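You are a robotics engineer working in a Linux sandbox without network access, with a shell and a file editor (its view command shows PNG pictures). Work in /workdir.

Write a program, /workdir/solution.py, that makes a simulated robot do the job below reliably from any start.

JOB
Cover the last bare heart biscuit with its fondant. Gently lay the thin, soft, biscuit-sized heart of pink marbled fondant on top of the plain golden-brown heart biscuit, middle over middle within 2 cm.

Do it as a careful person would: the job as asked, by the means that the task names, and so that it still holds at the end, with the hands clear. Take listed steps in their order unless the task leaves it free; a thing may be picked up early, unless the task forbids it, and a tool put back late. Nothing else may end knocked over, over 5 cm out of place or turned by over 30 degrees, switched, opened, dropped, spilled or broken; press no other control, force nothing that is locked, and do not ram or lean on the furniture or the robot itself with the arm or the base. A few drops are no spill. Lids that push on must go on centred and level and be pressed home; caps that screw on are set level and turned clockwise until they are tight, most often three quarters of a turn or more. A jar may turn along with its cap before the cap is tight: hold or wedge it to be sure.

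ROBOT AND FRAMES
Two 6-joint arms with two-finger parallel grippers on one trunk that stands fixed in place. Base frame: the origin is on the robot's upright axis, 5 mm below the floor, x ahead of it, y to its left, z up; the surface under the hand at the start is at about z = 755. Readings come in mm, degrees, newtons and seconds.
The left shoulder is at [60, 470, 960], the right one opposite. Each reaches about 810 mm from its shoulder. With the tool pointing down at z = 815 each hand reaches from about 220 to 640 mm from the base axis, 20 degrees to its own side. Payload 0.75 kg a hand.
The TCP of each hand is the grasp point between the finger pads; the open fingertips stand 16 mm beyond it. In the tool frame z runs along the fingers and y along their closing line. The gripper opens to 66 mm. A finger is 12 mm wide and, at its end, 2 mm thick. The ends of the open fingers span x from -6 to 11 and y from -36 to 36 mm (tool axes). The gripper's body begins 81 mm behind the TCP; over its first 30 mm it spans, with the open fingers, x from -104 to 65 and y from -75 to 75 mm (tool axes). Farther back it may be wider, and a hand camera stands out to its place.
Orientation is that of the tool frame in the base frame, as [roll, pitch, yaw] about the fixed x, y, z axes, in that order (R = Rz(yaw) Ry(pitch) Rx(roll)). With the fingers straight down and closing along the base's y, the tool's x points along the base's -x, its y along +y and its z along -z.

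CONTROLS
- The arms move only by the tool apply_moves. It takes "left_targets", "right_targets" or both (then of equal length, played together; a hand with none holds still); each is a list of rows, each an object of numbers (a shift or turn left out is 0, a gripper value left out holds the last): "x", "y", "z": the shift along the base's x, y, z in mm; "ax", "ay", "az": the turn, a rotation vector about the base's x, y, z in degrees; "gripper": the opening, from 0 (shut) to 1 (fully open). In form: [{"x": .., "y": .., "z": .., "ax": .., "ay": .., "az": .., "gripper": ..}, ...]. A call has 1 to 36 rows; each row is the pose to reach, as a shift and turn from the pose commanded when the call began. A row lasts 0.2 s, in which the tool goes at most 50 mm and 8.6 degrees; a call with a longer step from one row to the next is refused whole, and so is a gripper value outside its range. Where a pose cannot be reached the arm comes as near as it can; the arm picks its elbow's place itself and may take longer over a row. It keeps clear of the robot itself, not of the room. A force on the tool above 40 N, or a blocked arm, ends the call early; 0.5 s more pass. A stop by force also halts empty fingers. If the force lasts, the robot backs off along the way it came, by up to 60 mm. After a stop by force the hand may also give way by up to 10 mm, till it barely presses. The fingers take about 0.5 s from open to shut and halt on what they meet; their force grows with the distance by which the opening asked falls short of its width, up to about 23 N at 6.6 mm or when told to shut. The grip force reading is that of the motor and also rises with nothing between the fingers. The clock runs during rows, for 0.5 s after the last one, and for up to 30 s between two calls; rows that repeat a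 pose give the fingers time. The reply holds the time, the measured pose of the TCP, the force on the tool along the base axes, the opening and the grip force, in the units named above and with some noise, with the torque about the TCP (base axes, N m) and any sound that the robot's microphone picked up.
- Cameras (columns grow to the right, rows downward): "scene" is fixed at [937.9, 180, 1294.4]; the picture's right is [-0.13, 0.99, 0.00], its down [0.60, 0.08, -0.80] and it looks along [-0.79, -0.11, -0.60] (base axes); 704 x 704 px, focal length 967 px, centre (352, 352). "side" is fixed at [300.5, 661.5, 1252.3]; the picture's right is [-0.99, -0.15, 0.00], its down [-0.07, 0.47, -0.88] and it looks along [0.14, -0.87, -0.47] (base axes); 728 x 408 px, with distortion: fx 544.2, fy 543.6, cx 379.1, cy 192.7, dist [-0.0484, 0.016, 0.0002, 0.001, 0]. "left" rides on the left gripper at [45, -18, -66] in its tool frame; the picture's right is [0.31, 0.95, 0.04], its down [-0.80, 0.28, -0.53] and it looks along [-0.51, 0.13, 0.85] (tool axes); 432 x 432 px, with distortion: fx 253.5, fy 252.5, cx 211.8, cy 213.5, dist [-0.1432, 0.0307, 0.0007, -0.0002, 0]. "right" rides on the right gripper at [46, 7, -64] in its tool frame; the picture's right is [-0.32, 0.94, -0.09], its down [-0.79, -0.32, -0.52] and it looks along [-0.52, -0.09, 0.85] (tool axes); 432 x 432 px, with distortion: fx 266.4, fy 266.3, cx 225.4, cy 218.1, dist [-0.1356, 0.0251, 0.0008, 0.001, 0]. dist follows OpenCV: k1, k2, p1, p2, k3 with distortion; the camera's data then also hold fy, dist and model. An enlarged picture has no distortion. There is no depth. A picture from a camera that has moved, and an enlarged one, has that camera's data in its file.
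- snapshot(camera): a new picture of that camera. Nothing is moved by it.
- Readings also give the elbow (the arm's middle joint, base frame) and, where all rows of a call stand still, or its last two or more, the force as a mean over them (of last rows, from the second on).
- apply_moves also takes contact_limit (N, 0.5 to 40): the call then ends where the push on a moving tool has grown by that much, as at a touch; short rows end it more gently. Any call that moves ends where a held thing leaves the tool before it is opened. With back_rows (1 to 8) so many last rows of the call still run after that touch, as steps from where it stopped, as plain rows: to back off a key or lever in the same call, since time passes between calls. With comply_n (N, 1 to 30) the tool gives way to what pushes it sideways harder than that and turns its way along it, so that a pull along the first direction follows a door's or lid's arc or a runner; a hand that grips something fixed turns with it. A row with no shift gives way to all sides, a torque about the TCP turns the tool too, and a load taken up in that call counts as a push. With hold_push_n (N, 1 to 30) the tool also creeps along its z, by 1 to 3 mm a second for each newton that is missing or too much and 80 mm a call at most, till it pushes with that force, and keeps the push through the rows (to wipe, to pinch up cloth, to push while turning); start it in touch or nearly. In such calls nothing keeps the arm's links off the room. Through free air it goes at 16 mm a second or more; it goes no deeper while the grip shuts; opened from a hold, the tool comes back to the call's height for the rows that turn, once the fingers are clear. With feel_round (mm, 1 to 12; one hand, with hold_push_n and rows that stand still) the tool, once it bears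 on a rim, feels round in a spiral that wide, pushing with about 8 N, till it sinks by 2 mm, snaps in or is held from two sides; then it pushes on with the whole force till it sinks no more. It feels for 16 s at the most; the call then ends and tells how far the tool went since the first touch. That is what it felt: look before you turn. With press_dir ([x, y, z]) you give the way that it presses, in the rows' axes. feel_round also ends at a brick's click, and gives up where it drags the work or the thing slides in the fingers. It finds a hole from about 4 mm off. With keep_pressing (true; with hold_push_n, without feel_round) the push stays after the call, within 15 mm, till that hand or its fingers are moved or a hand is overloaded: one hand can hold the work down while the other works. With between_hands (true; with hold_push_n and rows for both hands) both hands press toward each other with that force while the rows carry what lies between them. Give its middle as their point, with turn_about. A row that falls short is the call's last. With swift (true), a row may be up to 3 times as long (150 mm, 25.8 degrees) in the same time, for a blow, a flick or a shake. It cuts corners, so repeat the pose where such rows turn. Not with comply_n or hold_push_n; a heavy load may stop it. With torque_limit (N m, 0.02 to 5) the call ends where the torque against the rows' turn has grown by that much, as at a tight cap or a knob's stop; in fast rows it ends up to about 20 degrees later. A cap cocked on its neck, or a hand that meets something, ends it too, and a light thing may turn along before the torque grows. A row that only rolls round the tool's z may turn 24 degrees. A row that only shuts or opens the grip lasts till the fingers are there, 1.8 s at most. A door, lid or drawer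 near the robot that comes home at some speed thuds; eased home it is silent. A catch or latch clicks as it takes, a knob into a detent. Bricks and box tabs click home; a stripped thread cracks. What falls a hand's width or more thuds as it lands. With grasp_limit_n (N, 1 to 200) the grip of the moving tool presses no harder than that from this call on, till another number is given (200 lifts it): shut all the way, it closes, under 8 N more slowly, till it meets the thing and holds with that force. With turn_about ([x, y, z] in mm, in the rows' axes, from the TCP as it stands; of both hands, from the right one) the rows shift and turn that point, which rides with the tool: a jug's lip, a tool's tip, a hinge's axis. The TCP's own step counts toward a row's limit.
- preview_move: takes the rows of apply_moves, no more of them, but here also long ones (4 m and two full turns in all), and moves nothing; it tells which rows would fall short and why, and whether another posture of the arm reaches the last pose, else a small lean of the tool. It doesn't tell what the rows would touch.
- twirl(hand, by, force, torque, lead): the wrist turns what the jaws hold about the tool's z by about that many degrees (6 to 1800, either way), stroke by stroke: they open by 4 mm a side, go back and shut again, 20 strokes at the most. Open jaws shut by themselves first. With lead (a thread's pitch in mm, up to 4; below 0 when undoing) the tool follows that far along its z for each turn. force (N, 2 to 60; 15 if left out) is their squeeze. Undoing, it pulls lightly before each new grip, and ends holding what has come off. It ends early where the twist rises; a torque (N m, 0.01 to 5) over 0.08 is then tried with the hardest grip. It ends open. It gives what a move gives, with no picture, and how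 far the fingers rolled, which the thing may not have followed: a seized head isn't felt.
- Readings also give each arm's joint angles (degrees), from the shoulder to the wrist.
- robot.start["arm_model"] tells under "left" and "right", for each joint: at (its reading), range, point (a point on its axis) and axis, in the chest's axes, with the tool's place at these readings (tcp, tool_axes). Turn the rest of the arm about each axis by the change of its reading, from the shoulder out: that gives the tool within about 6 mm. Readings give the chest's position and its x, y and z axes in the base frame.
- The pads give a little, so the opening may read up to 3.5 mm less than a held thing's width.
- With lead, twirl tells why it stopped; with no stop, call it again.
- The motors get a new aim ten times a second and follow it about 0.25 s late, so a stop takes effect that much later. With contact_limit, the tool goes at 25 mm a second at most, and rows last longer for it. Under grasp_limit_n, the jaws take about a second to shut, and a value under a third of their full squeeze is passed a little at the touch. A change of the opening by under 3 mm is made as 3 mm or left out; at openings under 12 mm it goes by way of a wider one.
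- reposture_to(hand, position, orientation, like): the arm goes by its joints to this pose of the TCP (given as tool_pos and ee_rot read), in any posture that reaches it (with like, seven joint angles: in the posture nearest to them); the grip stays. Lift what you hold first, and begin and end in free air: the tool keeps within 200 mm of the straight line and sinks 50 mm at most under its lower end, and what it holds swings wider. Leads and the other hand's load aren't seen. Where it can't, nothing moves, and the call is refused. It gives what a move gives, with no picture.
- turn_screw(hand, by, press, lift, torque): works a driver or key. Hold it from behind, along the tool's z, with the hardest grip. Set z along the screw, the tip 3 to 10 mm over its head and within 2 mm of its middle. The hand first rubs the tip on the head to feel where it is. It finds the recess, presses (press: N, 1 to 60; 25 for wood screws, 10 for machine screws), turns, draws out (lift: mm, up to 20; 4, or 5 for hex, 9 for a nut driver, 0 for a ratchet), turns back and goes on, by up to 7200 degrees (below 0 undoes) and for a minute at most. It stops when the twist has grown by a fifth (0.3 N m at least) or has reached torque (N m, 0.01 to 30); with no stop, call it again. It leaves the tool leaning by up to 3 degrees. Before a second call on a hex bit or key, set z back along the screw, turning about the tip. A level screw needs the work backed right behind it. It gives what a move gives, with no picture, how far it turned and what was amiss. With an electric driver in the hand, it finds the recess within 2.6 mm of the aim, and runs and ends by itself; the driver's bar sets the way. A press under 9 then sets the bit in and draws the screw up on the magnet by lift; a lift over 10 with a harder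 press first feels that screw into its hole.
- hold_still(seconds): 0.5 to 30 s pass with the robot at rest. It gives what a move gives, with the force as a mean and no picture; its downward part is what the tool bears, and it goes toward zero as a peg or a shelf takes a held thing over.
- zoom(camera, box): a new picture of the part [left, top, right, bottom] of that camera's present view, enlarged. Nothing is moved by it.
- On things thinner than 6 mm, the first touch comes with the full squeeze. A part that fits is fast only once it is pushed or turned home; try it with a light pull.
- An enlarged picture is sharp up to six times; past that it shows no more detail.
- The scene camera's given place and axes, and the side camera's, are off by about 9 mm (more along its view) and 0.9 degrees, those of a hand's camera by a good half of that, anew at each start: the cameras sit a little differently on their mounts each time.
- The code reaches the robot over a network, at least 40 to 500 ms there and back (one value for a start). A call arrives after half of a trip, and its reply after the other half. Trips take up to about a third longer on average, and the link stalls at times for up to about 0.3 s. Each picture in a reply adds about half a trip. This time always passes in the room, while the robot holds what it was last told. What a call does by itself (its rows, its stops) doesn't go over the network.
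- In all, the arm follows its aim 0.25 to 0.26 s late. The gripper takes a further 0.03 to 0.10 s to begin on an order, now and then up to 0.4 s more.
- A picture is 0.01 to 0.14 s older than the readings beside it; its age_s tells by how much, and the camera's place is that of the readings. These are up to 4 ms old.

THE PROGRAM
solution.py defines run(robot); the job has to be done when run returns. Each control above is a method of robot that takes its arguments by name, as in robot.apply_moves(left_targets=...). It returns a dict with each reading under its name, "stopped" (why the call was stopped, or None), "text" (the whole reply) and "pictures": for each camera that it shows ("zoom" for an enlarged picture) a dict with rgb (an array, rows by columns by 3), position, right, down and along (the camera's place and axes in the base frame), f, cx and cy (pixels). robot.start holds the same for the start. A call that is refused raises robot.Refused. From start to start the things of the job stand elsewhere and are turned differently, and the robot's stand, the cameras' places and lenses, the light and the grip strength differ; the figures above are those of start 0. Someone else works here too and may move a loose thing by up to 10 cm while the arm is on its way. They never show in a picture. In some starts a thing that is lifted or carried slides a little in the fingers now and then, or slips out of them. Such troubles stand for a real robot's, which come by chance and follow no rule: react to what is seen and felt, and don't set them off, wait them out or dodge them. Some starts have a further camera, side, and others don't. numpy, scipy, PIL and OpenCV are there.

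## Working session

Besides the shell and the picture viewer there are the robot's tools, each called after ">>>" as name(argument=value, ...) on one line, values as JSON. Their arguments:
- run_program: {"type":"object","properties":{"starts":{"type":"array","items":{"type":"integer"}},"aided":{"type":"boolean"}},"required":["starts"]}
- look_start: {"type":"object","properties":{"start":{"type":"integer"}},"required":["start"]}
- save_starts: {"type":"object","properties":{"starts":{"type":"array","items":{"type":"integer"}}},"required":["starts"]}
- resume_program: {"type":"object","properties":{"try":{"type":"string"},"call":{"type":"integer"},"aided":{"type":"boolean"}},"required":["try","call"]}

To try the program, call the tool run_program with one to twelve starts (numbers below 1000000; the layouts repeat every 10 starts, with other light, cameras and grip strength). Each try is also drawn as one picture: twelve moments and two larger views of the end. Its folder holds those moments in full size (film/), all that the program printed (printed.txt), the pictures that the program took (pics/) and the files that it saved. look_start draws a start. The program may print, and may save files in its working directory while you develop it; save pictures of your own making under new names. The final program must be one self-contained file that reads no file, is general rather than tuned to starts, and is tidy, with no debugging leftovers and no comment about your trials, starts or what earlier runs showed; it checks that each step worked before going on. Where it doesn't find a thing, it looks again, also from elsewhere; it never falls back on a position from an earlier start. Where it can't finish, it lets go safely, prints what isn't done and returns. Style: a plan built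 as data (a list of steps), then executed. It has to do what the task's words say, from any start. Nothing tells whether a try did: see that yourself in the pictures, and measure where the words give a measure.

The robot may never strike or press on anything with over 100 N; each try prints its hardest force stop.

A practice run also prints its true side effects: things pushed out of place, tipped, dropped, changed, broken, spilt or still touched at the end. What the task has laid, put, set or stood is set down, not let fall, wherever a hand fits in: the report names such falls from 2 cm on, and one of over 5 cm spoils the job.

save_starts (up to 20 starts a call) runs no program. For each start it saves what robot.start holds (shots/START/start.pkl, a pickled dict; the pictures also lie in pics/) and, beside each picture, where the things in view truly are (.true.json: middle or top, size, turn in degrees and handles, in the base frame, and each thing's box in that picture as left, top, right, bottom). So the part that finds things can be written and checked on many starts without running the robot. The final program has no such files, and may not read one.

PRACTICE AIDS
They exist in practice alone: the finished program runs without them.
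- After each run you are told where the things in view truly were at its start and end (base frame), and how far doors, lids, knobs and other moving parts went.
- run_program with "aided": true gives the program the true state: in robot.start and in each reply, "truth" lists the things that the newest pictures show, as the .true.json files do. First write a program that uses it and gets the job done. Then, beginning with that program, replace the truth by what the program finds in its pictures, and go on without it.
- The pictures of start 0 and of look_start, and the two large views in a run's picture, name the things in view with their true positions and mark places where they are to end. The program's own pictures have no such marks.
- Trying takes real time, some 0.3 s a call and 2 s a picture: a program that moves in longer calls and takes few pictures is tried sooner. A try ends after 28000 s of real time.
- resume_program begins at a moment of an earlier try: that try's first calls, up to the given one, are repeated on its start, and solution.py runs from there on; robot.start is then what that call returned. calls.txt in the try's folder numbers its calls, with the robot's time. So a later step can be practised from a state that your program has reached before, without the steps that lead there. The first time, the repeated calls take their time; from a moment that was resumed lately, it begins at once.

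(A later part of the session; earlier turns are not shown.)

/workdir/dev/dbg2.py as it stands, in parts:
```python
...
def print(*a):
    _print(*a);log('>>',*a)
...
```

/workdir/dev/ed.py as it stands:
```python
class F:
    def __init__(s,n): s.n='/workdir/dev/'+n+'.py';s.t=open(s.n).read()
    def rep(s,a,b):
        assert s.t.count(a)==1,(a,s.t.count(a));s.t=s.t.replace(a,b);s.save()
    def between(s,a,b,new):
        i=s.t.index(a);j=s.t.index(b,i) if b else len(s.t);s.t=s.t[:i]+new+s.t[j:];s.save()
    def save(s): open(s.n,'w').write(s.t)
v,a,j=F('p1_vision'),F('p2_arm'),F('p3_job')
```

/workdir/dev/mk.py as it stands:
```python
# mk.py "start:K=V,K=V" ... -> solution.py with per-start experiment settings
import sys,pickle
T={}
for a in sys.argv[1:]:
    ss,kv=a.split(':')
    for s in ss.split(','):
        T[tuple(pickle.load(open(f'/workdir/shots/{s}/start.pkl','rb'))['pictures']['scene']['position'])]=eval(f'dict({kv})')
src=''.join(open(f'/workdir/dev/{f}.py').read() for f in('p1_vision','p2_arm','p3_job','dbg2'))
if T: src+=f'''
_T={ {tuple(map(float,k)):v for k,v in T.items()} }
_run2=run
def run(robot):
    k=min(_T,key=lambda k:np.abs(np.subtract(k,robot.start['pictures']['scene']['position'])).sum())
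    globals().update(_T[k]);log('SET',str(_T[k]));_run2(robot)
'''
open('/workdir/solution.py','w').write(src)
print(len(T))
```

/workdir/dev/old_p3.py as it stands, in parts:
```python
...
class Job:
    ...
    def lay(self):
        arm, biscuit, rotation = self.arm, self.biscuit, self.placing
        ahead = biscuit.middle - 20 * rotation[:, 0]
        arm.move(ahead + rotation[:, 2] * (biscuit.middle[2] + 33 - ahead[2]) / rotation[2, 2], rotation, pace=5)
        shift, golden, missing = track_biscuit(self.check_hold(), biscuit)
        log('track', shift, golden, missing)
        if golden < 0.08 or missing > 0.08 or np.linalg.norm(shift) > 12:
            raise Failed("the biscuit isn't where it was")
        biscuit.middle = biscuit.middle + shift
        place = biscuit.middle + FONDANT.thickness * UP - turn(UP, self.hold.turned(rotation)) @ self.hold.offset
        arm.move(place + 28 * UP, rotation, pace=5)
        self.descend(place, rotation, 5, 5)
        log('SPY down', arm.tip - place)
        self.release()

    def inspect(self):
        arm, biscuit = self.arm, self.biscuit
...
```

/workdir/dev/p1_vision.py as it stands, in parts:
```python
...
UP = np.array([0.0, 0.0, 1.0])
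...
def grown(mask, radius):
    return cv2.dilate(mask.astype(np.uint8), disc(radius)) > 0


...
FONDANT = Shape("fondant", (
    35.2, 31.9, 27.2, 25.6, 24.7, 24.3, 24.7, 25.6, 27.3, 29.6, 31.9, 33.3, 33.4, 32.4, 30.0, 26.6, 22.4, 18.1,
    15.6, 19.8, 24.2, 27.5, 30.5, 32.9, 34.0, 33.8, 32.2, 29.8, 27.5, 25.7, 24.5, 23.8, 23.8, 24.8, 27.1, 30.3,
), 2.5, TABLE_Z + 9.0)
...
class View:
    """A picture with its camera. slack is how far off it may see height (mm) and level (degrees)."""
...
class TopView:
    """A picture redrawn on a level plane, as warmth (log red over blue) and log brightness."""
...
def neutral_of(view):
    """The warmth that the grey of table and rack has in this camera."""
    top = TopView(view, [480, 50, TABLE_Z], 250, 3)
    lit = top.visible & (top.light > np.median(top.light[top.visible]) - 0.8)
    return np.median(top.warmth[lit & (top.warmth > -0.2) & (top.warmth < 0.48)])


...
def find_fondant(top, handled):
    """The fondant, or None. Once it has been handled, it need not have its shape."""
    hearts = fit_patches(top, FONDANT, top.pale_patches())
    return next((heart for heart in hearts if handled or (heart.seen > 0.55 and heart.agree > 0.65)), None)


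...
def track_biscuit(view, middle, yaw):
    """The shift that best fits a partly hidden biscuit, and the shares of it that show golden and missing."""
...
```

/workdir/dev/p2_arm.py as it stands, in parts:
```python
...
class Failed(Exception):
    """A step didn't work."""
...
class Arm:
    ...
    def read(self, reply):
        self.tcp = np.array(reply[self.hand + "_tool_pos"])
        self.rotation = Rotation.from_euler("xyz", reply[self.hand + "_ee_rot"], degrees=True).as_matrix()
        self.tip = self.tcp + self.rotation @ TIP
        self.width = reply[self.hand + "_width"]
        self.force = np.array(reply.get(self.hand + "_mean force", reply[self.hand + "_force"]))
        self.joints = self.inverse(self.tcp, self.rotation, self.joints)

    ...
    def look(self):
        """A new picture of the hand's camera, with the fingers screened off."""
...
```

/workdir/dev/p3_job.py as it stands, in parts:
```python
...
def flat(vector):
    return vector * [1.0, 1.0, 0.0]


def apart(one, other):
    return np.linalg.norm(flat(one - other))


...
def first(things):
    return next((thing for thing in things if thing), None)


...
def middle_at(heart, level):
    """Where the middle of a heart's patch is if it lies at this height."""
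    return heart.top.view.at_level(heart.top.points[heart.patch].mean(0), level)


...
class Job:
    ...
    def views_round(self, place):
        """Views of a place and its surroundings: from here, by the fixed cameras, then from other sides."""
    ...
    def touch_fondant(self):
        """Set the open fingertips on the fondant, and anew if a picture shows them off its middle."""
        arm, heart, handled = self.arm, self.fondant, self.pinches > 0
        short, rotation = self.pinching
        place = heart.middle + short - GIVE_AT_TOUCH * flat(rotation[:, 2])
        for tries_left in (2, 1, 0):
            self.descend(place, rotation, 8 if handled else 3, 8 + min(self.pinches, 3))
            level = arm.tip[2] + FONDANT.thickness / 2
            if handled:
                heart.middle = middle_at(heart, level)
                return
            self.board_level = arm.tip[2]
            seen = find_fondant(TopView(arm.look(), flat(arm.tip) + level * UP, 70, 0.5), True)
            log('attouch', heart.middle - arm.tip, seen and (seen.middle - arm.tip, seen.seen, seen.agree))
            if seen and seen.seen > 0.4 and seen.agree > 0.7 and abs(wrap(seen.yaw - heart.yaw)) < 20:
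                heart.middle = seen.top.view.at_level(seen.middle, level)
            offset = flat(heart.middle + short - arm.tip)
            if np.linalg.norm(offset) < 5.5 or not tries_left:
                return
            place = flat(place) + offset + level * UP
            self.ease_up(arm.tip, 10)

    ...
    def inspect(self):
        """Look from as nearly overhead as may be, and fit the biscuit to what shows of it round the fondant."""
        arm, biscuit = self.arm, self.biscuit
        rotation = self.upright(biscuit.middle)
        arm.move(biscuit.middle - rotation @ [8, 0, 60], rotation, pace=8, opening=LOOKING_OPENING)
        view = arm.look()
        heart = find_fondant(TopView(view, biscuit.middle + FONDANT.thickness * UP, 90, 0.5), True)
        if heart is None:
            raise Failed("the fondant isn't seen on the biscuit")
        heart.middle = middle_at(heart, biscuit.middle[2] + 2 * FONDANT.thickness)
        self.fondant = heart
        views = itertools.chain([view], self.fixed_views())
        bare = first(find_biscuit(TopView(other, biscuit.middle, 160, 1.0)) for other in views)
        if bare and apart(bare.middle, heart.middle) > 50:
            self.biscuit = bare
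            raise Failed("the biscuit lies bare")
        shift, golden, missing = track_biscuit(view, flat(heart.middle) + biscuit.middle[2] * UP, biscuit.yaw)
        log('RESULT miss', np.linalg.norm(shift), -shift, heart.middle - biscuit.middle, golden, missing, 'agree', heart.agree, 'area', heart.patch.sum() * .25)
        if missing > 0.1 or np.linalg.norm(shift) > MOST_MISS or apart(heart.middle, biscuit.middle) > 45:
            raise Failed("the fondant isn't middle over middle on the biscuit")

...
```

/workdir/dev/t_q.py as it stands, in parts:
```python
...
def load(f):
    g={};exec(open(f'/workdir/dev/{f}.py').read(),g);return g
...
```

View /workdir/dev/m.png

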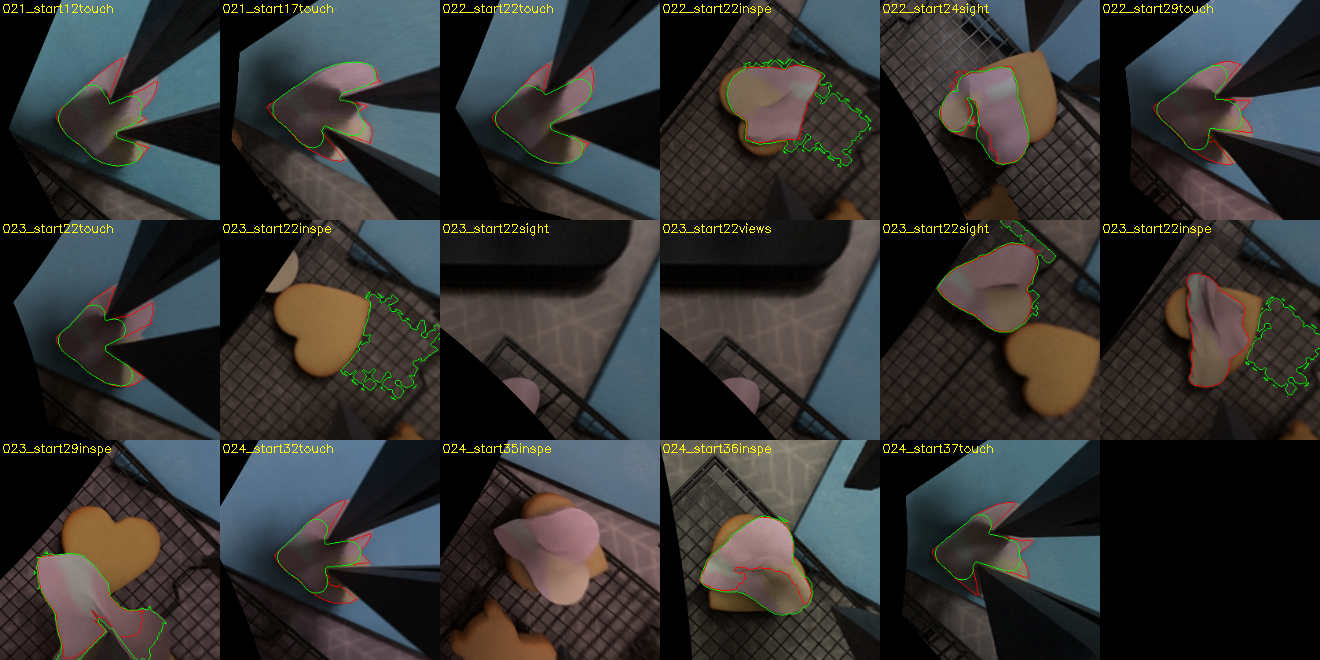

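```bash
cd /workdir/dev && cp p1_vision_v23.py p1_vision.py && sed -i '1s/outline over outline/middle over middle/' p1_vision.py && cat > t_f.py <<'E'
import sys,pickle,glob,json
exec(''.join(open(f'/workdir/dev/{f}.py').read() for f in('p1_vision','p2_arm','p3_job')))
T={30:(3,4),31:(5,0),32:(2,7),33:(9,-7),34:(2,4),35:(3,4),36:(4,-4),37:(0,7),38:(-3,-4),39:(1,-1)}
def P(f):
    p=json.load(open(f[:-3]+'json'));p['rgb']=cv2.imread(f)[...,::-1];return View(p)
for d,t in [(f'024_start{s}',t) for s,t in T.items()]+[('031_start29',(-18,-14)),('032_start29',(-2,6))]:
    d='/workdir/runs/'+d
    r=[r for r in pickle.load(open(d+'/data.pkl','rb')) if r['tag']=='inspect'][-1];B,yaw=r['B']
    v=View.__new__(View);v.__dict__=r['view'];vs=[v]
    for c in('scene','side'):
        fs=sorted(glob.glob(d+f'/pics/*_{c}.png'))
        if fs: w=P(fs[-1]);w.neutral=neutral_of(P(fs[0]));vs.append(w)
    o=[]
    for v in vs:
        h=find_fondant(TopView(v,B+2.5*UP,90,.5),True)
        if h is None: o.append('None');continue
        m=middle_at(h,B[2]+5);s,g,mi=track_biscuit(v,flat(m)+B[2]*UP,yaw)
        o.append('(%.0f,%.0f) mi %.2f d %.0f A %.0f'%(-s[0],-s[1],mi,apart(m,B),h.patch.sum()/4))
    print(d[-2:],t,' | '.join(o))
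E
python3 t_f.py
```

```text
30 (3, 4) (1,-0) mi 0.00 d 3 A 2664 | (-3,4) mi 0.00 d 6 A 2836 | (-2,-4) mi -0.00 d 13 A 2920
31 (5, 0) (6,1) mi 0.01 d 6 A 2584 | (-2,4) mi 0.00 d 1 A 2556 | (-2,-7) mi 0.00 d 33 A 2611
32 (2, 7) (3,3) mi 0.00 d 4 A 2549 | (-1,3) mi 0.00 d 9 A 2637 | (-1,-5) mi 0.00 d 9 A 2826
33 (9, -7) (7,-6) mi 0.00 d 14 A 2844 | (2,-7) mi 0.01 d 23 A 2685 | (-1,-4) mi 0.00 d 22 A 3081
34 (2, 4) (2,-0) mi 0.01 d 5 A 1922 | (-1,-0) mi 0.01 d 21 A 2222 | (-5,-6) mi -0.00 d 19 A 2460
35 (3, 4) (6,1) mi 0.01 d 6 A 2172 | (4,1) mi 0.00 d 12 A 2533 | (5,-4) mi 0.01 d 20 A 2302
36 (4, -4) (3,-10) mi 0.00 d 11 A 1875 | (3,-3) mi 0.00 d 7 A 2316 | (5,-1) mi 0.00 d 32 A 2114
37 (0, 7) (-0,3) mi 0.00 d 1 A 2458 | (-4,3) mi 0.01 d 14 A 2439 | (-5,3) mi 0.00 d 14 A 2550
38 (-3, -4) (1,-3) mi 0.01 d 3 A 2600 | (-1,-7) mi 0.00 d 11 A 2629 | (-4,-3) mi -0.00 d 12 A 2973
39 (1, -1) (3,1) mi 0.00 d 2 A 2476 | (2,2) mi 0.00 d 6 A 2506 | (5,9) mi 0.00 d 19 A 2493
29 (-18, -14) (-13,-11) mi 0.00 d 17 A 2450 | (-9,-17) mi 0.01 d 22 A 1892
29 (-2, 6) (-0,5) mi 0.00 d 6 A 2594 | (-1,5) mi 0.00 d 22 A 2452
```

```bash
cd /workdir/dev && python3 - <<'E'
from ed import *
j.rep('''        view = arm.look()
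        heart = find_fondant(TopView(view, biscuit.middle + FONDANT.thickness * UP, 90, 0.5), True)
        if heart is None:
            raise Failed("the fondant isn't seen on the biscuit")
        heart.middle = middle_at(heart, biscuit.middle[2] + 2 * FONDANT.thickness)
        self.fondant = heart
''','''        place = biscuit.middle + FONDANT.thickness * UP
        heart = first(find_fondant(TopView(view, place, 90, 0.5), True) for view in self.views_round(place))
        if heart is None:
            raise Failed("the fondant isn't seen on the biscuit")
        heart.middle = middle_at(heart, place[2] + FONDANT.thickness)
        self.fondant, view = heart, heart.top.view
''')
j.rep('''            seen = find_fondant(TopView(arm.look(), flat(arm.tip) + level * UP, 70, 0.5), True)
''','''            top = TopView(arm.look(), flat(arm.tip) + level * UP, 70, 0.5)
            top.visible &= ~grown(top.golden, 2 / top.cell)
            seen = find_fondant(top, True)
''')
E
cat > t_t.py <<'E'
import sys,pickle,glob,json
exec(''.join(open(f'/workdir/dev/{f}.py').read() for f in('p1_vision','p2_arm','p3_job')))
for d in sorted(glob.glob('/workdir/runs/02[0-4]_*')):
  for r in pickle.load(open(d+'/data.pkl','rb')):
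    if r['tag']!='touch_fondant':continue
    v=View.__new__(View);v.__dict__=r['view'];o=[]
    for k in(0,1):
        top=TopView(v,r['tip']+1.2*UP,70,.5)
        if k: top.visible &= ~grown(top.golden, 2 / top.cell)
        h=find_fondant(top,True);o.append(h and np.r_[(h.middle-r['F'])[:2],h.yaw,h.seen*10,h.agree*10].round(1))
    if o[0] is None or o[1] is None or np.abs(o[0]-o[1])[:2].max()>1 or np.abs(o[1][:2]).max()>4: print(d[-11:],*o)
E
python3 t_t.py; cd ..; python3 dev/mk.py
```

```text
021_start11 [  -0.3    0.3 -176.4    5.8    6.5] [  -2.8    0.7 -175.2    4.4    9.3]
023_start22 [  0.    4.9 175.5   6.7   9.8] [  0.    4.9 175.5   6.7   9.8]
024_start31 [ 23.5  -1.  154.7   5.3   7.8] [  -2.6   -0.7 -173.7    4.2    9.9]
0
```

>>> run_program(starts=[40,41,42,43,44,45,46,47,48,49])

```text
start 40: the program ran to its end; ended at 90 s after 70 calls; force stops 0; side effects: none; picture: runs/033_start40/film.png
truly, at the start (base frame, mm): fondant heart middle [559.0, 58.0, 764.0]; plain heart biscuit middle [483.0, 80.0, 776.0], turned -9.0 degrees; stitching wheel middle [293.0, -69.0, 760.0], turned -85.0 degrees; phone stand middle [426.0, -168.0, 977.0], turned 19.0 degrees; teddy bear biscuit middle [461.0, 272.0, 776.0], turned 96.0 degrees; toothed wheel middle [286.0, 2.0, 759.0], turned to -0.0 degrees (shut 0.0, open 360.0); teddy bear biscuit middle [422.0, 223.0, 776.0], turned 96.0 degrees; teddy bear biscuit middle [510.0, 229.0, 776.0], turned 96.0 degrees; water pot middle [342.0, 269.0, 772.0], turned 98.0 degrees; teddy bear biscuit middle [468.0, 182.0, 776.0], turned 96.0 degrees; lustre dust pot middle [526.0, 408.0, 761.0], turned 152.0 degrees; water brush middle [408.0, 429.0, 760.0], turned 52.0 degrees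; teddy bear biscuit middle [591.0, 233.0, 776.0], turned 96.0 degrees; cooling rack middle [445.0, 164.0, 764.0], turned 49.0 degrees; dusting brush middle [603.0, 397.0, 760.0], turned 108.0 degrees; phone stand arm middle [413.0, -254.0, 1211.0], turned to 0.0 degrees (shut 0.0, open 170.0)
truly, at the end (base frame, mm): fondant heart middle [487.0, 82.0, 782.0]; plain heart biscuit middle [484.0, 80.0, 776.0], turned -9.0 degrees; cooling rack middle [445.0, 164.0, 764.0], turned 49.0 degrees; teddy bear biscuit middle [468.0, 182.0, 776.0], turned 96.0 degrees; teddy bear biscuit middle [510.0, 229.0, 776.0], turned 96.0 degrees; fondant board middle [633.0, 24.0, 759.0], turned 33.0 degrees; teddy bear biscuit middle [422.0, 223.0, 776.0], turned 96.0 degrees; teddy bear biscuit middle [591.0, 233.0, 776.0], turned 96.0 degrees; teddy bear biscuit middle [461.0, 272.0, 776.0], turned 96.0 degrees; phone stand middle [426.0, -168.0, 977.0], turned 19.0 degrees; phone stand arm middle [413.0, -254.0, 1211.0], turned to 0.0 degrees (shut 0.0, open 170.0); phone clamp middle [393.0, -358.0, 1204.0], slid to -0.0 (shut 0.0, open 26.0); toothed wheel middle [286.0, 2.0, 759.0], turned to -0.0 degrees (shut 0.0, open 360.0); water pot middle [342.0, 269.0, 772.0], turned 98.0 degrees; stitching wheel middle [293.0, -69.0, 760.0], turned -85.0 degrees; teddy bear cutter middle [660.0, -172.0, 763.0], turned 61.0 degrees
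truly, parts that move: toothed wheel turns from 0 (shut) to 360 (open) degrees: -0 at the start, -0 to -0 on the way, -0 at the end; phone stand arm turns from 0 (shut) to 170 (open) degrees: 0 at the start, 0 to 0 on the way, 0 at the end; phone clamp slides from 0 (shut) to 26 (open) mm: -0 at the start, -0 to -0 on the way, -0 at the end
Done: the fondant lies on the biscuit.

start 41: the program ran to its end; ended at 238 s after 211 calls; force stops 5, the hardest at 40 N; side effects: none; picture: runs/033_start41/film.png
truly, at the start (base frame, mm): fondant heart middle [574.0, 1.0, 749.0]; plain heart biscuit middle [503.0, 31.0, 761.0], turned -91.0 degrees; teddy bear biscuit middle [435.0, 165.0, 761.0], turned 96.0 degrees; water pot middle [314.0, 172.0, 756.0], turned 141.0 degrees; cooling rack middle [459.0, 106.0, 749.0], turned 50.0 degrees; teddy bear biscuit middle [481.0, 124.0, 761.0], turned 96.0 degrees; teddy bear biscuit middle [473.0, 215.0, 761.0], turned 96.0 degrees; phone stand middle [452.0, -207.0, 971.0], turned 45.0 degrees; teddy bear biscuit middle [523.0, 172.0, 761.0], turned 96.0 degrees; stitching wheel middle [301.0, -122.0, 745.0], turned -98.0 degrees; water brush middle [390.0, 309.0, 745.0], turned 74.0 degrees; toothed wheel middle [310.0, -51.0, 744.0], turned to -0.0 degrees (shut 0.0, open 360.0); teddy bear biscuit middle [604.0, 177.0, 761.0], turned 96.0 degrees; lustre dust pot middle [582.0, 346.0, 745.0], turned 117.0 degrees; fondant board middle [648.0, -33.0, 743.0], turned 34.0 degrees; dusting brush middle [636.0, 365.0, 745.0], turned 106.0 degrees
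truly, at the end (base frame, mm): fondant heart middle [503.0, 27.0, 767.0]; plain heart biscuit middle [496.0, 28.0, 761.0], turned -81.0 degrees; cooling rack middle [459.0, 106.0, 749.0], turned 50.0 degrees; teddy bear biscuit middle [480.0, 125.0, 761.0], turned 94.0 degrees; teddy bear biscuit middle [523.0, 172.0, 761.0], turned 96.0 degrees; teddy bear biscuit middle [435.0, 165.0, 761.0], turned 96.0 degrees; fondant board middle [648.0, -33.0, 743.0], turned 34.0 degrees; teddy bear biscuit middle [604.0, 177.0, 761.0], turned 96.0 degrees; teddy bear biscuit middle [473.0, 215.0, 761.0], turned 96.0 degrees; phone stand middle [452.0, -207.0, 971.0], turned 45.0 degrees; toothed wheel middle [310.0, -51.0, 744.0], turned to -0.0 degrees (shut 0.0, open 360.0); water pot middle [314.0, 172.0, 756.0], turned 141.0 degrees; stitching wheel middle [301.0, -122.0, 745.0], turned -98.0 degrees; water brush middle [390.0, 309.0, 745.0], turned 74.0 degrees; heart cutter middle [784.0, -161.0, 750.0], turned 108.0 degrees; teddy bear cutter middle [769.0, -228.0, 748.0], turned 119.0 degrees
truly, parts that move: toothed wheel turns from 0 (shut) to 360 (open) degrees: -0 at the start, -0 to -0 on the way, -0 at the end
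Couldn't check that it lies middle over middle: the fondant isn't middle over middle on the biscuit
Couldn't line the fondant up with the biscuit: the fondant isn't in the fingers
Couldn't check that it lies middle over middle: the biscuit lies bare
Done: the fondant lies on the biscuit.

start 42: the program ran to its end; ended at 100 s after 77 calls; force stops 0; side effects: none; picture: runs/033_start42/film.png
truly, at the start (base frame, mm): fondant heart middle [575.0, -98.0, 761.0]; plain heart biscuit middle [440.0, -65.0, 773.0], turned 49.0 degrees; phone stand middle [414.0, -280.0, 979.0], turned 3.0 degrees; phone stand arm middle [377.0, -361.0, 1219.0], turned to 0.0 degrees (shut 0.0, open 170.0); water pot middle [405.0, 144.0, 769.0], turned 75.0 degrees; stitching wheel middle [279.0, -145.0, 757.0], turned -89.0 degrees; teddy bear biscuit middle [466.0, 87.0, 773.0], turned 86.0 degrees; toothed wheel middle [279.0, -73.0, 756.0], turned to -0.0 degrees (shut 0.0, open 360.0); cooling rack middle [479.0, 25.0, 761.0], turned 40.0 degrees; teddy bear biscuit middle [512.0, 130.0, 773.0], turned 86.0 degrees; water brush middle [446.0, 222.0, 757.0], turned 14.0 degrees; teddy bear biscuit middle [505.0, 40.0, 773.0], turned 86.0 degrees; teddy bear biscuit middle [554.0, 79.0, 773.0], turned 86.0 degrees; ball tool middle [560.0, -390.0, 757.0], turned 82.0 degrees; fondant smoother middle [477.0, -466.0, 776.0], turned 108.0 degrees; teddy bear biscuit middle [635.0, 70.0, 773.0], turned 86.0 degrees
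truly, at the end (base frame, mm): fondant heart middle [437.0, -62.0, 779.0]; plain heart biscuit middle [439.0, -66.0, 773.0], turned 49.0 degrees; cooling rack middle [479.0, 25.0, 761.0], turned 40.0 degrees; teddy bear biscuit middle [505.0, 40.0, 773.0], turned 86.0 degrees; teddy bear biscuit middle [466.0, 87.0, 773.0], turned 86.0 degrees; teddy bear biscuit middle [554.0, 79.0, 773.0], turned 86.0 degrees; toothed wheel middle [279.0, -73.0, 756.0], turned to -0.0 degrees (shut 0.0, open 360.0); phone stand middle [414.0, -280.0, 979.0], turned 3.0 degrees; teddy bear biscuit middle [512.0, 130.0, 773.0], turned 86.0 degrees; stitching wheel middle [279.0, -145.0, 757.0], turned -89.0 degrees; water pot middle [405.0, 144.0, 769.0], turned 75.0 degrees; teddy bear biscuit middle [635.0, 70.0, 773.0], turned 86.0 degrees; fondant board middle [643.0, -143.0, 756.0], turned 24.0 degrees; water brush middle [446.0, 222.0, 757.0], turned 14.0 degrees; ball tool middle [560.0, -390.0, 757.0], turned 82.0 degrees; lustre dust pot middle [626.0, 250.0, 758.0], turned 37.0 degrees
truly, parts that move: phone stand arm turns from 0 (shut) to 170 (open) degrees: 0 at the start, 0 to 0 on the way, 0 at the end; toothed wheel turns from 0 (shut) to 360 (open) degrees: -0 at the start, -0 to -0 on the way, -0 at the end
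Done: the fondant lies on the biscuit.

start 43: the program ran to its end; ended at 113 s after 79 calls; force stops 0; side effects: none; picture: runs/033_start43/film.png
truly, at the start (base frame, mm): fondant heart middle [590.0, 34.0, 758.0]; plain heart biscuit middle [501.0, 38.0, 770.0], turned -72.0 degrees; phone stand middle [448.0, -175.0, 970.0], turned 18.0 degrees; water pot middle [356.0, 212.0, 765.0], turned 96.0 degrees; teddy bear biscuit middle [453.0, 199.0, 770.0], turned 96.0 degrees; stitching wheel middle [317.0, -103.0, 754.0], turned -82.0 degrees; cooling rack middle [476.0, 139.0, 758.0], turned 49.0 degrees; toothed wheel middle [308.0, -32.0, 753.0], turned to -0.0 degrees (shut 0.0, open 360.0); teddy bear biscuit middle [499.0, 158.0, 770.0], turned 96.0 degrees; teddy bear biscuit middle [491.0, 248.0, 770.0], turned 96.0 degrees; teddy bear biscuit middle [541.0, 205.0, 770.0], turned 96.0 degrees; water brush middle [412.0, 351.0, 754.0], turned 52.0 degrees; teddy bear biscuit middle [622.0, 209.0, 770.0], turned 96.0 degrees; fondant smoother middle [557.0, -322.0, 773.0], turned 100.0 degrees; fondant board middle [664.0, 0.0, 752.0], turned 33.0 degrees
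truly, at the end (base frame, mm): fondant heart middle [503.0, 29.0, 775.0]; plain heart biscuit middle [501.0, 38.0, 770.0], turned -72.0 degrees; cooling rack middle [476.0, 139.0, 758.0], turned 49.0 degrees; teddy bear biscuit middle [499.0, 158.0, 770.0], turned 96.0 degrees; teddy bear biscuit middle [453.0, 199.0, 770.0], turned 96.0 degrees; phone stand middle [448.0, -175.0, 970.0], turned 18.0 degrees; teddy bear biscuit middle [541.0, 205.0, 770.0], turned 96.0 degrees; fondant board middle [664.0, 0.0, 752.0], turned 33.0 degrees; toothed wheel middle [308.0, -32.0, 753.0], turned to -0.0 degrees (shut 0.0, open 360.0); teddy bear biscuit middle [491.0, 248.0, 770.0], turned 96.0 degrees; teddy bear biscuit middle [622.0, 209.0, 770.0], turned 96.0 degrees; stitching wheel middle [317.0, -103.0, 754.0], turned -82.0 degrees; water pot middle [356.0, 212.0, 765.0], turned 96.0 degrees; water brush middle [412.0, 351.0, 754.0], turned 52.0 degrees; teddy bear cutter middle [761.0, -180.0, 757.0], turned 62.0 degrees; heart cutter middle [796.0, -128.0, 759.0], turned 72.0 degrees
truly, parts that move: toothed wheel turns from 0 (shut) to 360 (open) degrees: -0 at the start, -0 to -0 on the way, -0 at the end
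Done: the fondant lies on the biscuit.

start 44: the program ran to its end; ended at 123 s after 80 calls; force stops 0; side effects: none; picture: runs/033_start44/film.png
truly, at the start (base frame, mm): fondant heart middle [581.0, 9.0, 756.0]; plain heart biscuit middle [500.0, 38.0, 769.0], turned 18.0 degrees; teddy bear biscuit middle [444.0, 175.0, 769.0], turned 96.0 degrees; water pot middle [323.0, 214.0, 764.0], turned 94.0 degrees; teddy bear biscuit middle [483.0, 224.0, 769.0], turned 96.0 degrees; phone stand middle [458.0, -186.0, 957.0], turned 20.0 degrees; stitching wheel middle [315.0, -112.0, 753.0], turned -66.0 degrees; cooling rack middle [467.0, 115.0, 757.0], turned 49.0 degrees; teddy bear biscuit middle [490.0, 134.0, 769.0], turned 96.0 degrees; toothed wheel middle [287.0, -47.0, 752.0], turned to -0.0 degrees (shut 0.0, open 360.0); teddy bear biscuit middle [532.0, 181.0, 769.0], turned 96.0 degrees; water brush middle [466.0, 354.0, 752.0], turned 4.0 degrees; phone stand arm middle [447.0, -267.0, 1179.0], turned to 0.0 degrees (shut 0.0, open 170.0); teddy bear biscuit middle [613.0, 185.0, 769.0], turned 96.0 degrees; lustre dust pot middle [546.0, 419.0, 753.0], turned 116.0 degrees; phone clamp middle [431.0, -366.0, 1172.0], slid to -0.0 (shut 0.0, open 25.0)
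truly, at the end (base frame, mm): fondant heart middle [503.0, 42.0, 775.0]; plain heart biscuit middle [500.0, 38.0, 769.0], turned 18.0 degrees; cooling rack middle [467.0, 115.0, 757.0], turned 49.0 degrees; teddy bear biscuit middle [490.0, 134.0, 769.0], turned 96.0 degrees; teddy bear biscuit middle [444.0, 175.0, 769.0], turned 96.0 degrees; teddy bear biscuit middle [532.0, 181.0, 769.0], turned 96.0 degrees; teddy bear biscuit middle [483.0, 224.0, 769.0], turned 96.0 degrees; teddy bear biscuit middle [613.0, 185.0, 769.0], turned 96.0 degrees; fondant board middle [655.0, -25.0, 751.0], turned 33.0 degrees; phone stand middle [458.0, -186.0, 957.0], turned 20.0 degrees; phone stand arm middle [447.0, -267.0, 1179.0], turned to 0.0 degrees (shut 0.0, open 170.0); toothed wheel middle [287.0, -47.0, 752.0], turned to -0.0 degrees (shut 0.0, open 360.0); phone clamp middle [431.0, -366.0, 1172.0], slid to -0.0 (shut 0.0, open 25.0); water pot middle [323.0, 214.0, 764.0], turned 94.0 degrees; stitching wheel middle [315.0, -112.0, 753.0], turned -66.0 degrees; water brush middle [466.0, 354.0, 752.0], turned 4.0 degrees
truly, parts that move: toothed wheel turns from 0 (shut) to 360 (open) degrees: -0 at the start, -0 to -0 on the way, -0 at the end; phone stand arm turns from 0 (shut) to 170 (open) degrees: 0 at the start, 0 to 0 on the way, 0 at the end; phone clamp slides from 0 (shut) to 25 (open) mm: -0 at the start, -0 to -0 on the way, -0 at the end
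Done: the fondant lies on the biscuit.

start 45: the program ran to its end; ended at 96 s after 82 calls; force stops 0; side effects: none; picture: runs/033_start45/film.png
truly, at the start (base frame, mm): fondant heart middle [599.0, -34.0, 759.0]; plain heart biscuit middle [566.0, 29.0, 772.0], turned 96.0 degrees; phone stand middle [457.0, -215.0, 978.0], turned 30.0 degrees; water pot middle [400.0, 183.0, 767.0], turned 85.0 degrees; stitching wheel middle [313.0, -92.0, 755.0], turned -95.0 degrees; teddy bear biscuit middle [493.0, 153.0, 772.0], turned 85.0 degrees; phone stand arm middle [462.0, -304.0, 1219.0], turned to 0.0 degrees (shut 0.0, open 170.0); toothed wheel middle [320.0, -21.0, 754.0], turned to -0.0 degrees (shut 0.0, open 360.0); cooling rack middle [505.0, 90.0, 760.0], turned 39.0 degrees; teddy bear biscuit middle [531.0, 104.0, 772.0], turned 85.0 degrees; teddy bear biscuit middle [540.0, 194.0, 772.0], turned 85.0 degrees; teddy bear biscuit middle [581.0, 143.0, 772.0], turned 85.0 degrees; phone clamp middle [464.0, -413.0, 1212.0], slid to -0.0 (shut 0.0, open 27.0); water brush middle [508.0, 329.0, 755.0], turned 25.0 degrees; fondant smoother middle [492.0, -384.0, 775.0], turned 103.0 degrees; teddy bear biscuit middle [662.0, 132.0, 772.0], turned 85.0 degrees
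truly, at the end (base frame, mm): fondant heart middle [563.0, 36.0, 777.0]; plain heart biscuit middle [566.0, 29.0, 772.0], turned 97.0 degrees; cooling rack middle [505.0, 90.0, 760.0], turned 39.0 degrees; teddy bear biscuit middle [531.0, 104.0, 772.0], turned 85.0 degrees; teddy bear biscuit middle [581.0, 143.0, 772.0], turned 85.0 degrees; teddy bear biscuit middle [493.0, 153.0, 772.0], turned 85.0 degrees; fondant board middle [665.0, -81.0, 754.0], turned 23.0 degrees; teddy bear biscuit middle [662.0, 132.0, 772.0], turned 85.0 degrees; teddy bear biscuit middle [540.0, 194.0, 772.0], turned 85.0 degrees; phone stand middle [457.0, -215.0, 978.0], turned 30.0 degrees; water pot middle [400.0, 183.0, 767.0], turned 85.0 degrees; toothed wheel middle [320.0, -21.0, 754.0], turned to -0.0 degrees (shut 0.0, open 360.0); stitching wheel middle [313.0, -92.0, 755.0], turned -95.0 degrees; teddy bear cutter middle [681.0, -278.0, 759.0], turned 100.0 degrees; water brush middle [508.0, 329.0, 755.0], turned 25.0 degrees; heart cutter middle [772.0, -244.0, 761.0], turned 101.0 degrees
truly, parts that move: phone stand arm turns from 0 (shut) to 170 (open) degrees: 0 at the start, 0 to 0 on the way, 0 at the end; toothed wheel turns from 0 (shut) to 360 (open) degrees: -0 at the start, -0 to -0 on the way, -0 at the end; phone clamp slides from 0 (shut) to 27 (open) mm: -0 at the start, -0 to -0 on the way, -0 at the end
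Done: the fondant lies on the biscuit.

start 46: the program ran to its end; ended at 95 s after 82 calls; force stops 0; side effects: none; picture: runs/033_start46/film.png
truly, at the start (base frame, mm): fondant heart middle [588.0, -14.0, 765.0]; plain heart biscuit middle [448.0, -19.0, 777.0], turned -146.0 degrees; phone stand middle [437.0, -210.0, 973.0], turned -9.0 degrees; stitching wheel middle [319.0, -81.0, 761.0], turned -79.0 degrees; toothed wheel middle [305.0, -12.0, 760.0], turned to -0.0 degrees (shut 0.0, open 360.0); water pot middle [399.0, 228.0, 773.0], turned 110.0 degrees; teddy bear biscuit middle [469.0, 165.0, 777.0], turned 90.0 degrees; cooling rack middle [486.0, 104.0, 765.0], turned 43.0 degrees; teddy bear biscuit middle [510.0, 120.0, 777.0], turned 90.0 degrees; teddy bear biscuit middle [512.0, 210.0, 777.0], turned 90.0 degrees; teddy bear biscuit middle [557.0, 162.0, 777.0], turned 90.0 degrees; water brush middle [469.0, 317.0, 761.0], turned 11.0 degrees; teddy bear biscuit middle [638.0, 157.0, 777.0], turned 90.0 degrees; fondant smoother middle [526.0, -372.0, 780.0], turned 85.0 degrees; fondant board middle [658.0, -56.0, 760.0], turned 27.0 degrees; ball tool middle [605.0, -355.0, 762.0], turned 87.0 degrees
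truly, at the end (base frame, mm): fondant heart middle [445.0, -25.0, 784.0]; plain heart biscuit middle [448.0, -20.0, 777.0], turned -146.0 degrees; cooling rack middle [486.0, 103.0, 765.0], turned 43.0 degrees; phone stand middle [437.0, -210.0, 973.0], turned -9.0 degrees; teddy bear biscuit middle [510.0, 120.0, 777.0], turned 90.0 degrees; stitching wheel middle [319.0, -81.0, 761.0], turned -79.0 degrees; toothed wheel middle [305.0, -12.0, 760.0], turned to -0.0 degrees (shut 0.0, open 360.0); teddy bear biscuit middle [469.0, 165.0, 777.0], turned 90.0 degrees; teddy bear biscuit middle [557.0, 162.0, 777.0], turned 90.0 degrees; fondant board middle [658.0, -56.0, 760.0], turned 27.0 degrees; teddy bear biscuit middle [512.0, 210.0, 777.0], turned 90.0 degrees; teddy bear biscuit middle [638.0, 157.0, 777.0], turned 90.0 degrees; water pot middle [399.0, 228.0, 773.0], turned 110.0 degrees; water brush middle [469.0, 317.0, 761.0], turned 11.0 degrees; teddy bear cutter middle [701.0, -260.0, 764.0], turned 130.0 degrees; fondant smoother middle [526.0, -372.0, 780.0], turned 85.0 degrees
truly, parts that move: toothed wheel turns from 0 (shut) to 360 (open) degrees: -0 at the start, -0 to -0 on the way, -0 at the end
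Done: the fondant lies on the biscuit.

start 47: the program ran to its end; ended at 109 s after 80 calls; force stops 1, the hardest at 40 N; side effects: none; picture: runs/033_start47/film.png
truly, at the start (base frame, mm): fondant heart middle [585.0, -33.0, 753.0]; plain heart biscuit middle [491.0, -16.0, 766.0], turned 53.0 degrees; phone stand middle [427.0, -245.0, 960.0], turned -1.0 degrees; stitching wheel middle [299.0, -76.0, 749.0], turned -81.0 degrees; toothed wheel middle [288.0, -6.0, 748.0], turned to -0.0 degrees (shut 0.0, open 360.0); water pot middle [378.0, 176.0, 761.0], turned 88.0 degrees; teddy bear biscuit middle [472.0, 150.0, 766.0], turned 88.0 degrees; cooling rack middle [487.0, 87.0, 754.0], turned 41.0 degrees; teddy bear biscuit middle [512.0, 103.0, 766.0], turned 88.0 degrees; teddy bear biscuit middle [517.0, 193.0, 766.0], turned 88.0 degrees; teddy bear biscuit middle [560.0, 143.0, 766.0], turned 88.0 degrees; fondant smoother middle [494.0, -402.0, 769.0], turned 64.0 degrees; water brush middle [519.0, 339.0, 749.0], turned 33.0 degrees; fondant board middle [654.0, -77.0, 748.0], turned 25.0 degrees; teddy bear biscuit middle [641.0, 136.0, 766.0], turned 88.0 degrees; ball tool middle [581.0, -378.0, 750.0], turned 96.0 degrees
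truly, at the end (base frame, mm): fondant heart middle [492.0, -18.0, 771.0]; plain heart biscuit middle [492.0, -15.0, 766.0], turned 53.0 degrees; cooling rack middle [487.0, 88.0, 754.0], turned 41.0 degrees; teddy bear biscuit middle [512.0, 103.0, 766.0], turned 88.0 degrees; teddy bear biscuit middle [472.0, 150.0, 766.0], turned 88.0 degrees; teddy bear biscuit middle [560.0, 143.0, 766.0], turned 88.0 degrees; fondant board middle [654.0, -77.0, 748.0], turned 25.0 degrees; teddy bear biscuit middle [517.0, 193.0, 766.0], turned 88.0 degrees; phone stand middle [427.0, -245.0, 960.0], turned -1.0 degrees; teddy bear biscuit middle [641.0, 136.0, 766.0], turned 88.0 degrees; stitching wheel middle [299.0, -76.0, 749.0], turned -81.0 degrees; toothed wheel middle [288.0, -6.0, 748.0], turned to -0.0 degrees (shut 0.0, open 360.0); water pot middle [378.0, 176.0, 761.0], turned 88.0 degrees; teddy bear cutter middle [675.0, -268.0, 753.0], turned 58.0 degrees; heart cutter middle [765.0, -214.0, 755.0], turned 93.0 degrees; water brush middle [519.0, 339.0, 749.0], turned 33.0 degrees
truly, parts that move: toothed wheel turns from 0 (shut) to 360 (open) degrees: -0 at the start, -0 to -0 on the way, -0 at the end
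Done: the fondant lies on the biscuit.

start 48: the program ran to its end; ended at 141 s after 109 calls; force stops 0; side effects: none; picture: runs/033_start48/film.png
truly, at the start (base frame, mm): fondant heart middle [556.0, 62.0, 754.0]; plain heart biscuit middle [428.0, 24.0, 767.0], turned 164.0 degrees; phone stand middle [401.0, -162.0, 972.0], turned 24.0 degrees; stitching wheel middle [275.0, -43.0, 750.0], turned -92.0 degrees; teddy bear biscuit middle [419.0, 228.0, 767.0], turned 95.0 degrees; teddy bear biscuit middle [458.0, 277.0, 767.0], turned 95.0 degrees; water pot middle [316.0, 269.0, 762.0], turned 106.0 degrees; teddy bear biscuit middle [465.0, 187.0, 767.0], turned 95.0 degrees; toothed wheel middle [278.0, 29.0, 749.0], turned to -0.0 degrees (shut 0.0, open 360.0); cooling rack middle [442.0, 168.0, 755.0], turned 49.0 degrees; teddy bear biscuit middle [507.0, 234.0, 767.0], turned 95.0 degrees; water brush middle [402.0, 405.0, 750.0], turned 55.0 degrees; phone stand arm middle [397.0, -251.0, 1212.0], turned to 0.0 degrees (shut 0.0, open 170.0); teddy bear biscuit middle [589.0, 238.0, 767.0], turned 95.0 degrees; fondant smoother middle [521.0, -299.0, 770.0], turned 87.0 degrees; phone clamp middle [387.0, -359.0, 1205.0], slid to -0.0 (shut 0.0, open 27.0)
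truly, at the end (base frame, mm): fondant heart middle [421.0, 19.0, 772.0]; plain heart biscuit middle [428.0, 24.0, 767.0], turned 164.0 degrees; phone stand middle [401.0, -162.0, 972.0], turned 24.0 degrees; cooling rack middle [442.0, 168.0, 755.0], turned 49.0 degrees; toothed wheel middle [278.0, 29.0, 749.0], turned to -0.0 degrees (shut 0.0, open 360.0); stitching wheel middle [275.0, -43.0, 750.0], turned -92.0 degrees; teddy bear biscuit middle [465.0, 187.0, 767.0], turned 95.0 degrees; phone stand arm middle [397.0, -251.0, 1212.0], turned to 0.0 degrees (shut 0.0, open 170.0); fondant board middle [630.0, 28.0, 749.0], turned 33.0 degrees; teddy bear biscuit middle [419.0, 228.0, 767.0], turned 95.0 degrees; phone clamp middle [387.0, -359.0, 1205.0], slid to -0.0 (shut 0.0, open 27.0); teddy bear biscuit middle [507.0, 234.0, 767.0], turned 95.0 degrees; teddy bear biscuit middle [458.0, 277.0, 767.0], turned 95.0 degrees; teddy bear biscuit middle [589.0, 238.0, 767.0], turned 95.0 degrees; water pot middle [316.0, 269.0, 762.0], turned 106.0 degrees; ball tool middle [591.0, -253.0, 751.0], turned 95.0 degrees
truly, parts that move: toothed wheel turns from 0 (shut) to 360 (open) degrees: -0 at the start, -0 to -0 on the way, -0 at the end; phone stand arm turns from 0 (shut) to 170 (open) degrees: 0 at the start, 0 to 0 on the way, 0 at the end; phone clamp slides from 0 (shut) to 27 (open) mm: -0 at the start, -0 to -0 on the way, -0 at the end
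Couldn't sight the biscuit: the fondant isn't in the fingers
Done: the fondant lies on the biscuit.

start 49: the program ran to its end; ended at 118 s after 79 calls; force stops 0; side effects: none; picture: runs/033_start49/film.png
truly, at the start (base frame, mm): fondant heart middle [560.0, -25.0, 757.0]; plain heart biscuit middle [441.0, 10.0, 769.0], turned -179.0 degrees; phone stand middle [390.0, -259.0, 955.0], turned 28.0 degrees; stitching wheel middle [292.0, -116.0, 753.0], turned -62.0 degrees; toothed wheel middle [259.0, -52.0, 752.0], turned to -0.0 degrees (shut 0.0, open 360.0); water pot middle [349.0, 179.0, 764.0], turned 128.0 degrees; teddy bear biscuit middle [430.0, 145.0, 769.0], turned 93.0 degrees; cooling rack middle [451.0, 85.0, 757.0], turned 47.0 degrees; teddy bear biscuit middle [474.0, 102.0, 769.0], turned 93.0 degrees; phone stand arm middle [391.0, -341.0, 1175.0], turned to 0.0 degrees (shut 0.0, open 170.0); teddy bear biscuit middle [470.0, 193.0, 769.0], turned 93.0 degrees; teddy bear biscuit middle [518.0, 148.0, 769.0], turned 93.0 degrees; fondant board middle [633.0, -63.0, 751.0], turned 31.0 degrees; fondant smoother middle [495.0, -392.0, 772.0], turned 88.0 degrees; water brush middle [430.0, 317.0, 753.0], turned 16.0 degrees; phone clamp middle [388.0, -439.0, 1168.0], slid to -0.0 (shut 0.0, open 24.0)
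truly, at the end (base frame, mm): fondant heart middle [440.0, 8.0, 774.0]; plain heart biscuit middle [441.0, 9.0, 769.0], turned -179.0 degrees; cooling rack middle [451.0, 85.0, 757.0], turned 47.0 degrees; teddy bear biscuit middle [474.0, 102.0, 769.0], turned 93.0 degrees; teddy bear biscuit middle [430.0, 145.0, 769.0], turned 93.0 degrees; teddy bear biscuit middle [518.0, 148.0, 769.0], turned 93.0 degrees; teddy bear biscuit middle [470.0, 193.0, 769.0], turned 93.0 degrees; water pot middle [349.0, 179.0, 764.0], turned 128.0 degrees; toothed wheel middle [259.0, -52.0, 752.0], turned to -0.0 degrees (shut 0.0, open 360.0); stitching wheel middle [292.0, -116.0, 753.0], turned -62.0 degrees; teddy bear biscuit middle [599.0, 149.0, 769.0], turned 93.0 degrees; fondant board middle [633.0, -63.0, 751.0], turned 31.0 degrees; phone stand middle [390.0, -259.0, 955.0], turned 28.0 degrees; water brush middle [430.0, 317.0, 753.0], turned 16.0 degrees; teddy bear cutter middle [684.0, -230.0, 756.0], turned 84.0 degrees; heart cutter middle [756.0, -210.0, 758.0], turned 67.0 degrees
truly, parts that move: toothed wheel turns from 0 (shut) to 360 (open) degrees: -0 at the start, -0 to -0 on the way, -0 at the end; phone stand arm turns from 0 (shut) to 170 (open) degrees: 0 at the start, 0 to 0 on the way, 0 at the end; phone clamp slides from 0 (shut) to 24 (open) mm: -0 at the start, -0 to -0 on the way, -0 at the end
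Done: the fondant lies on the biscuit.
```

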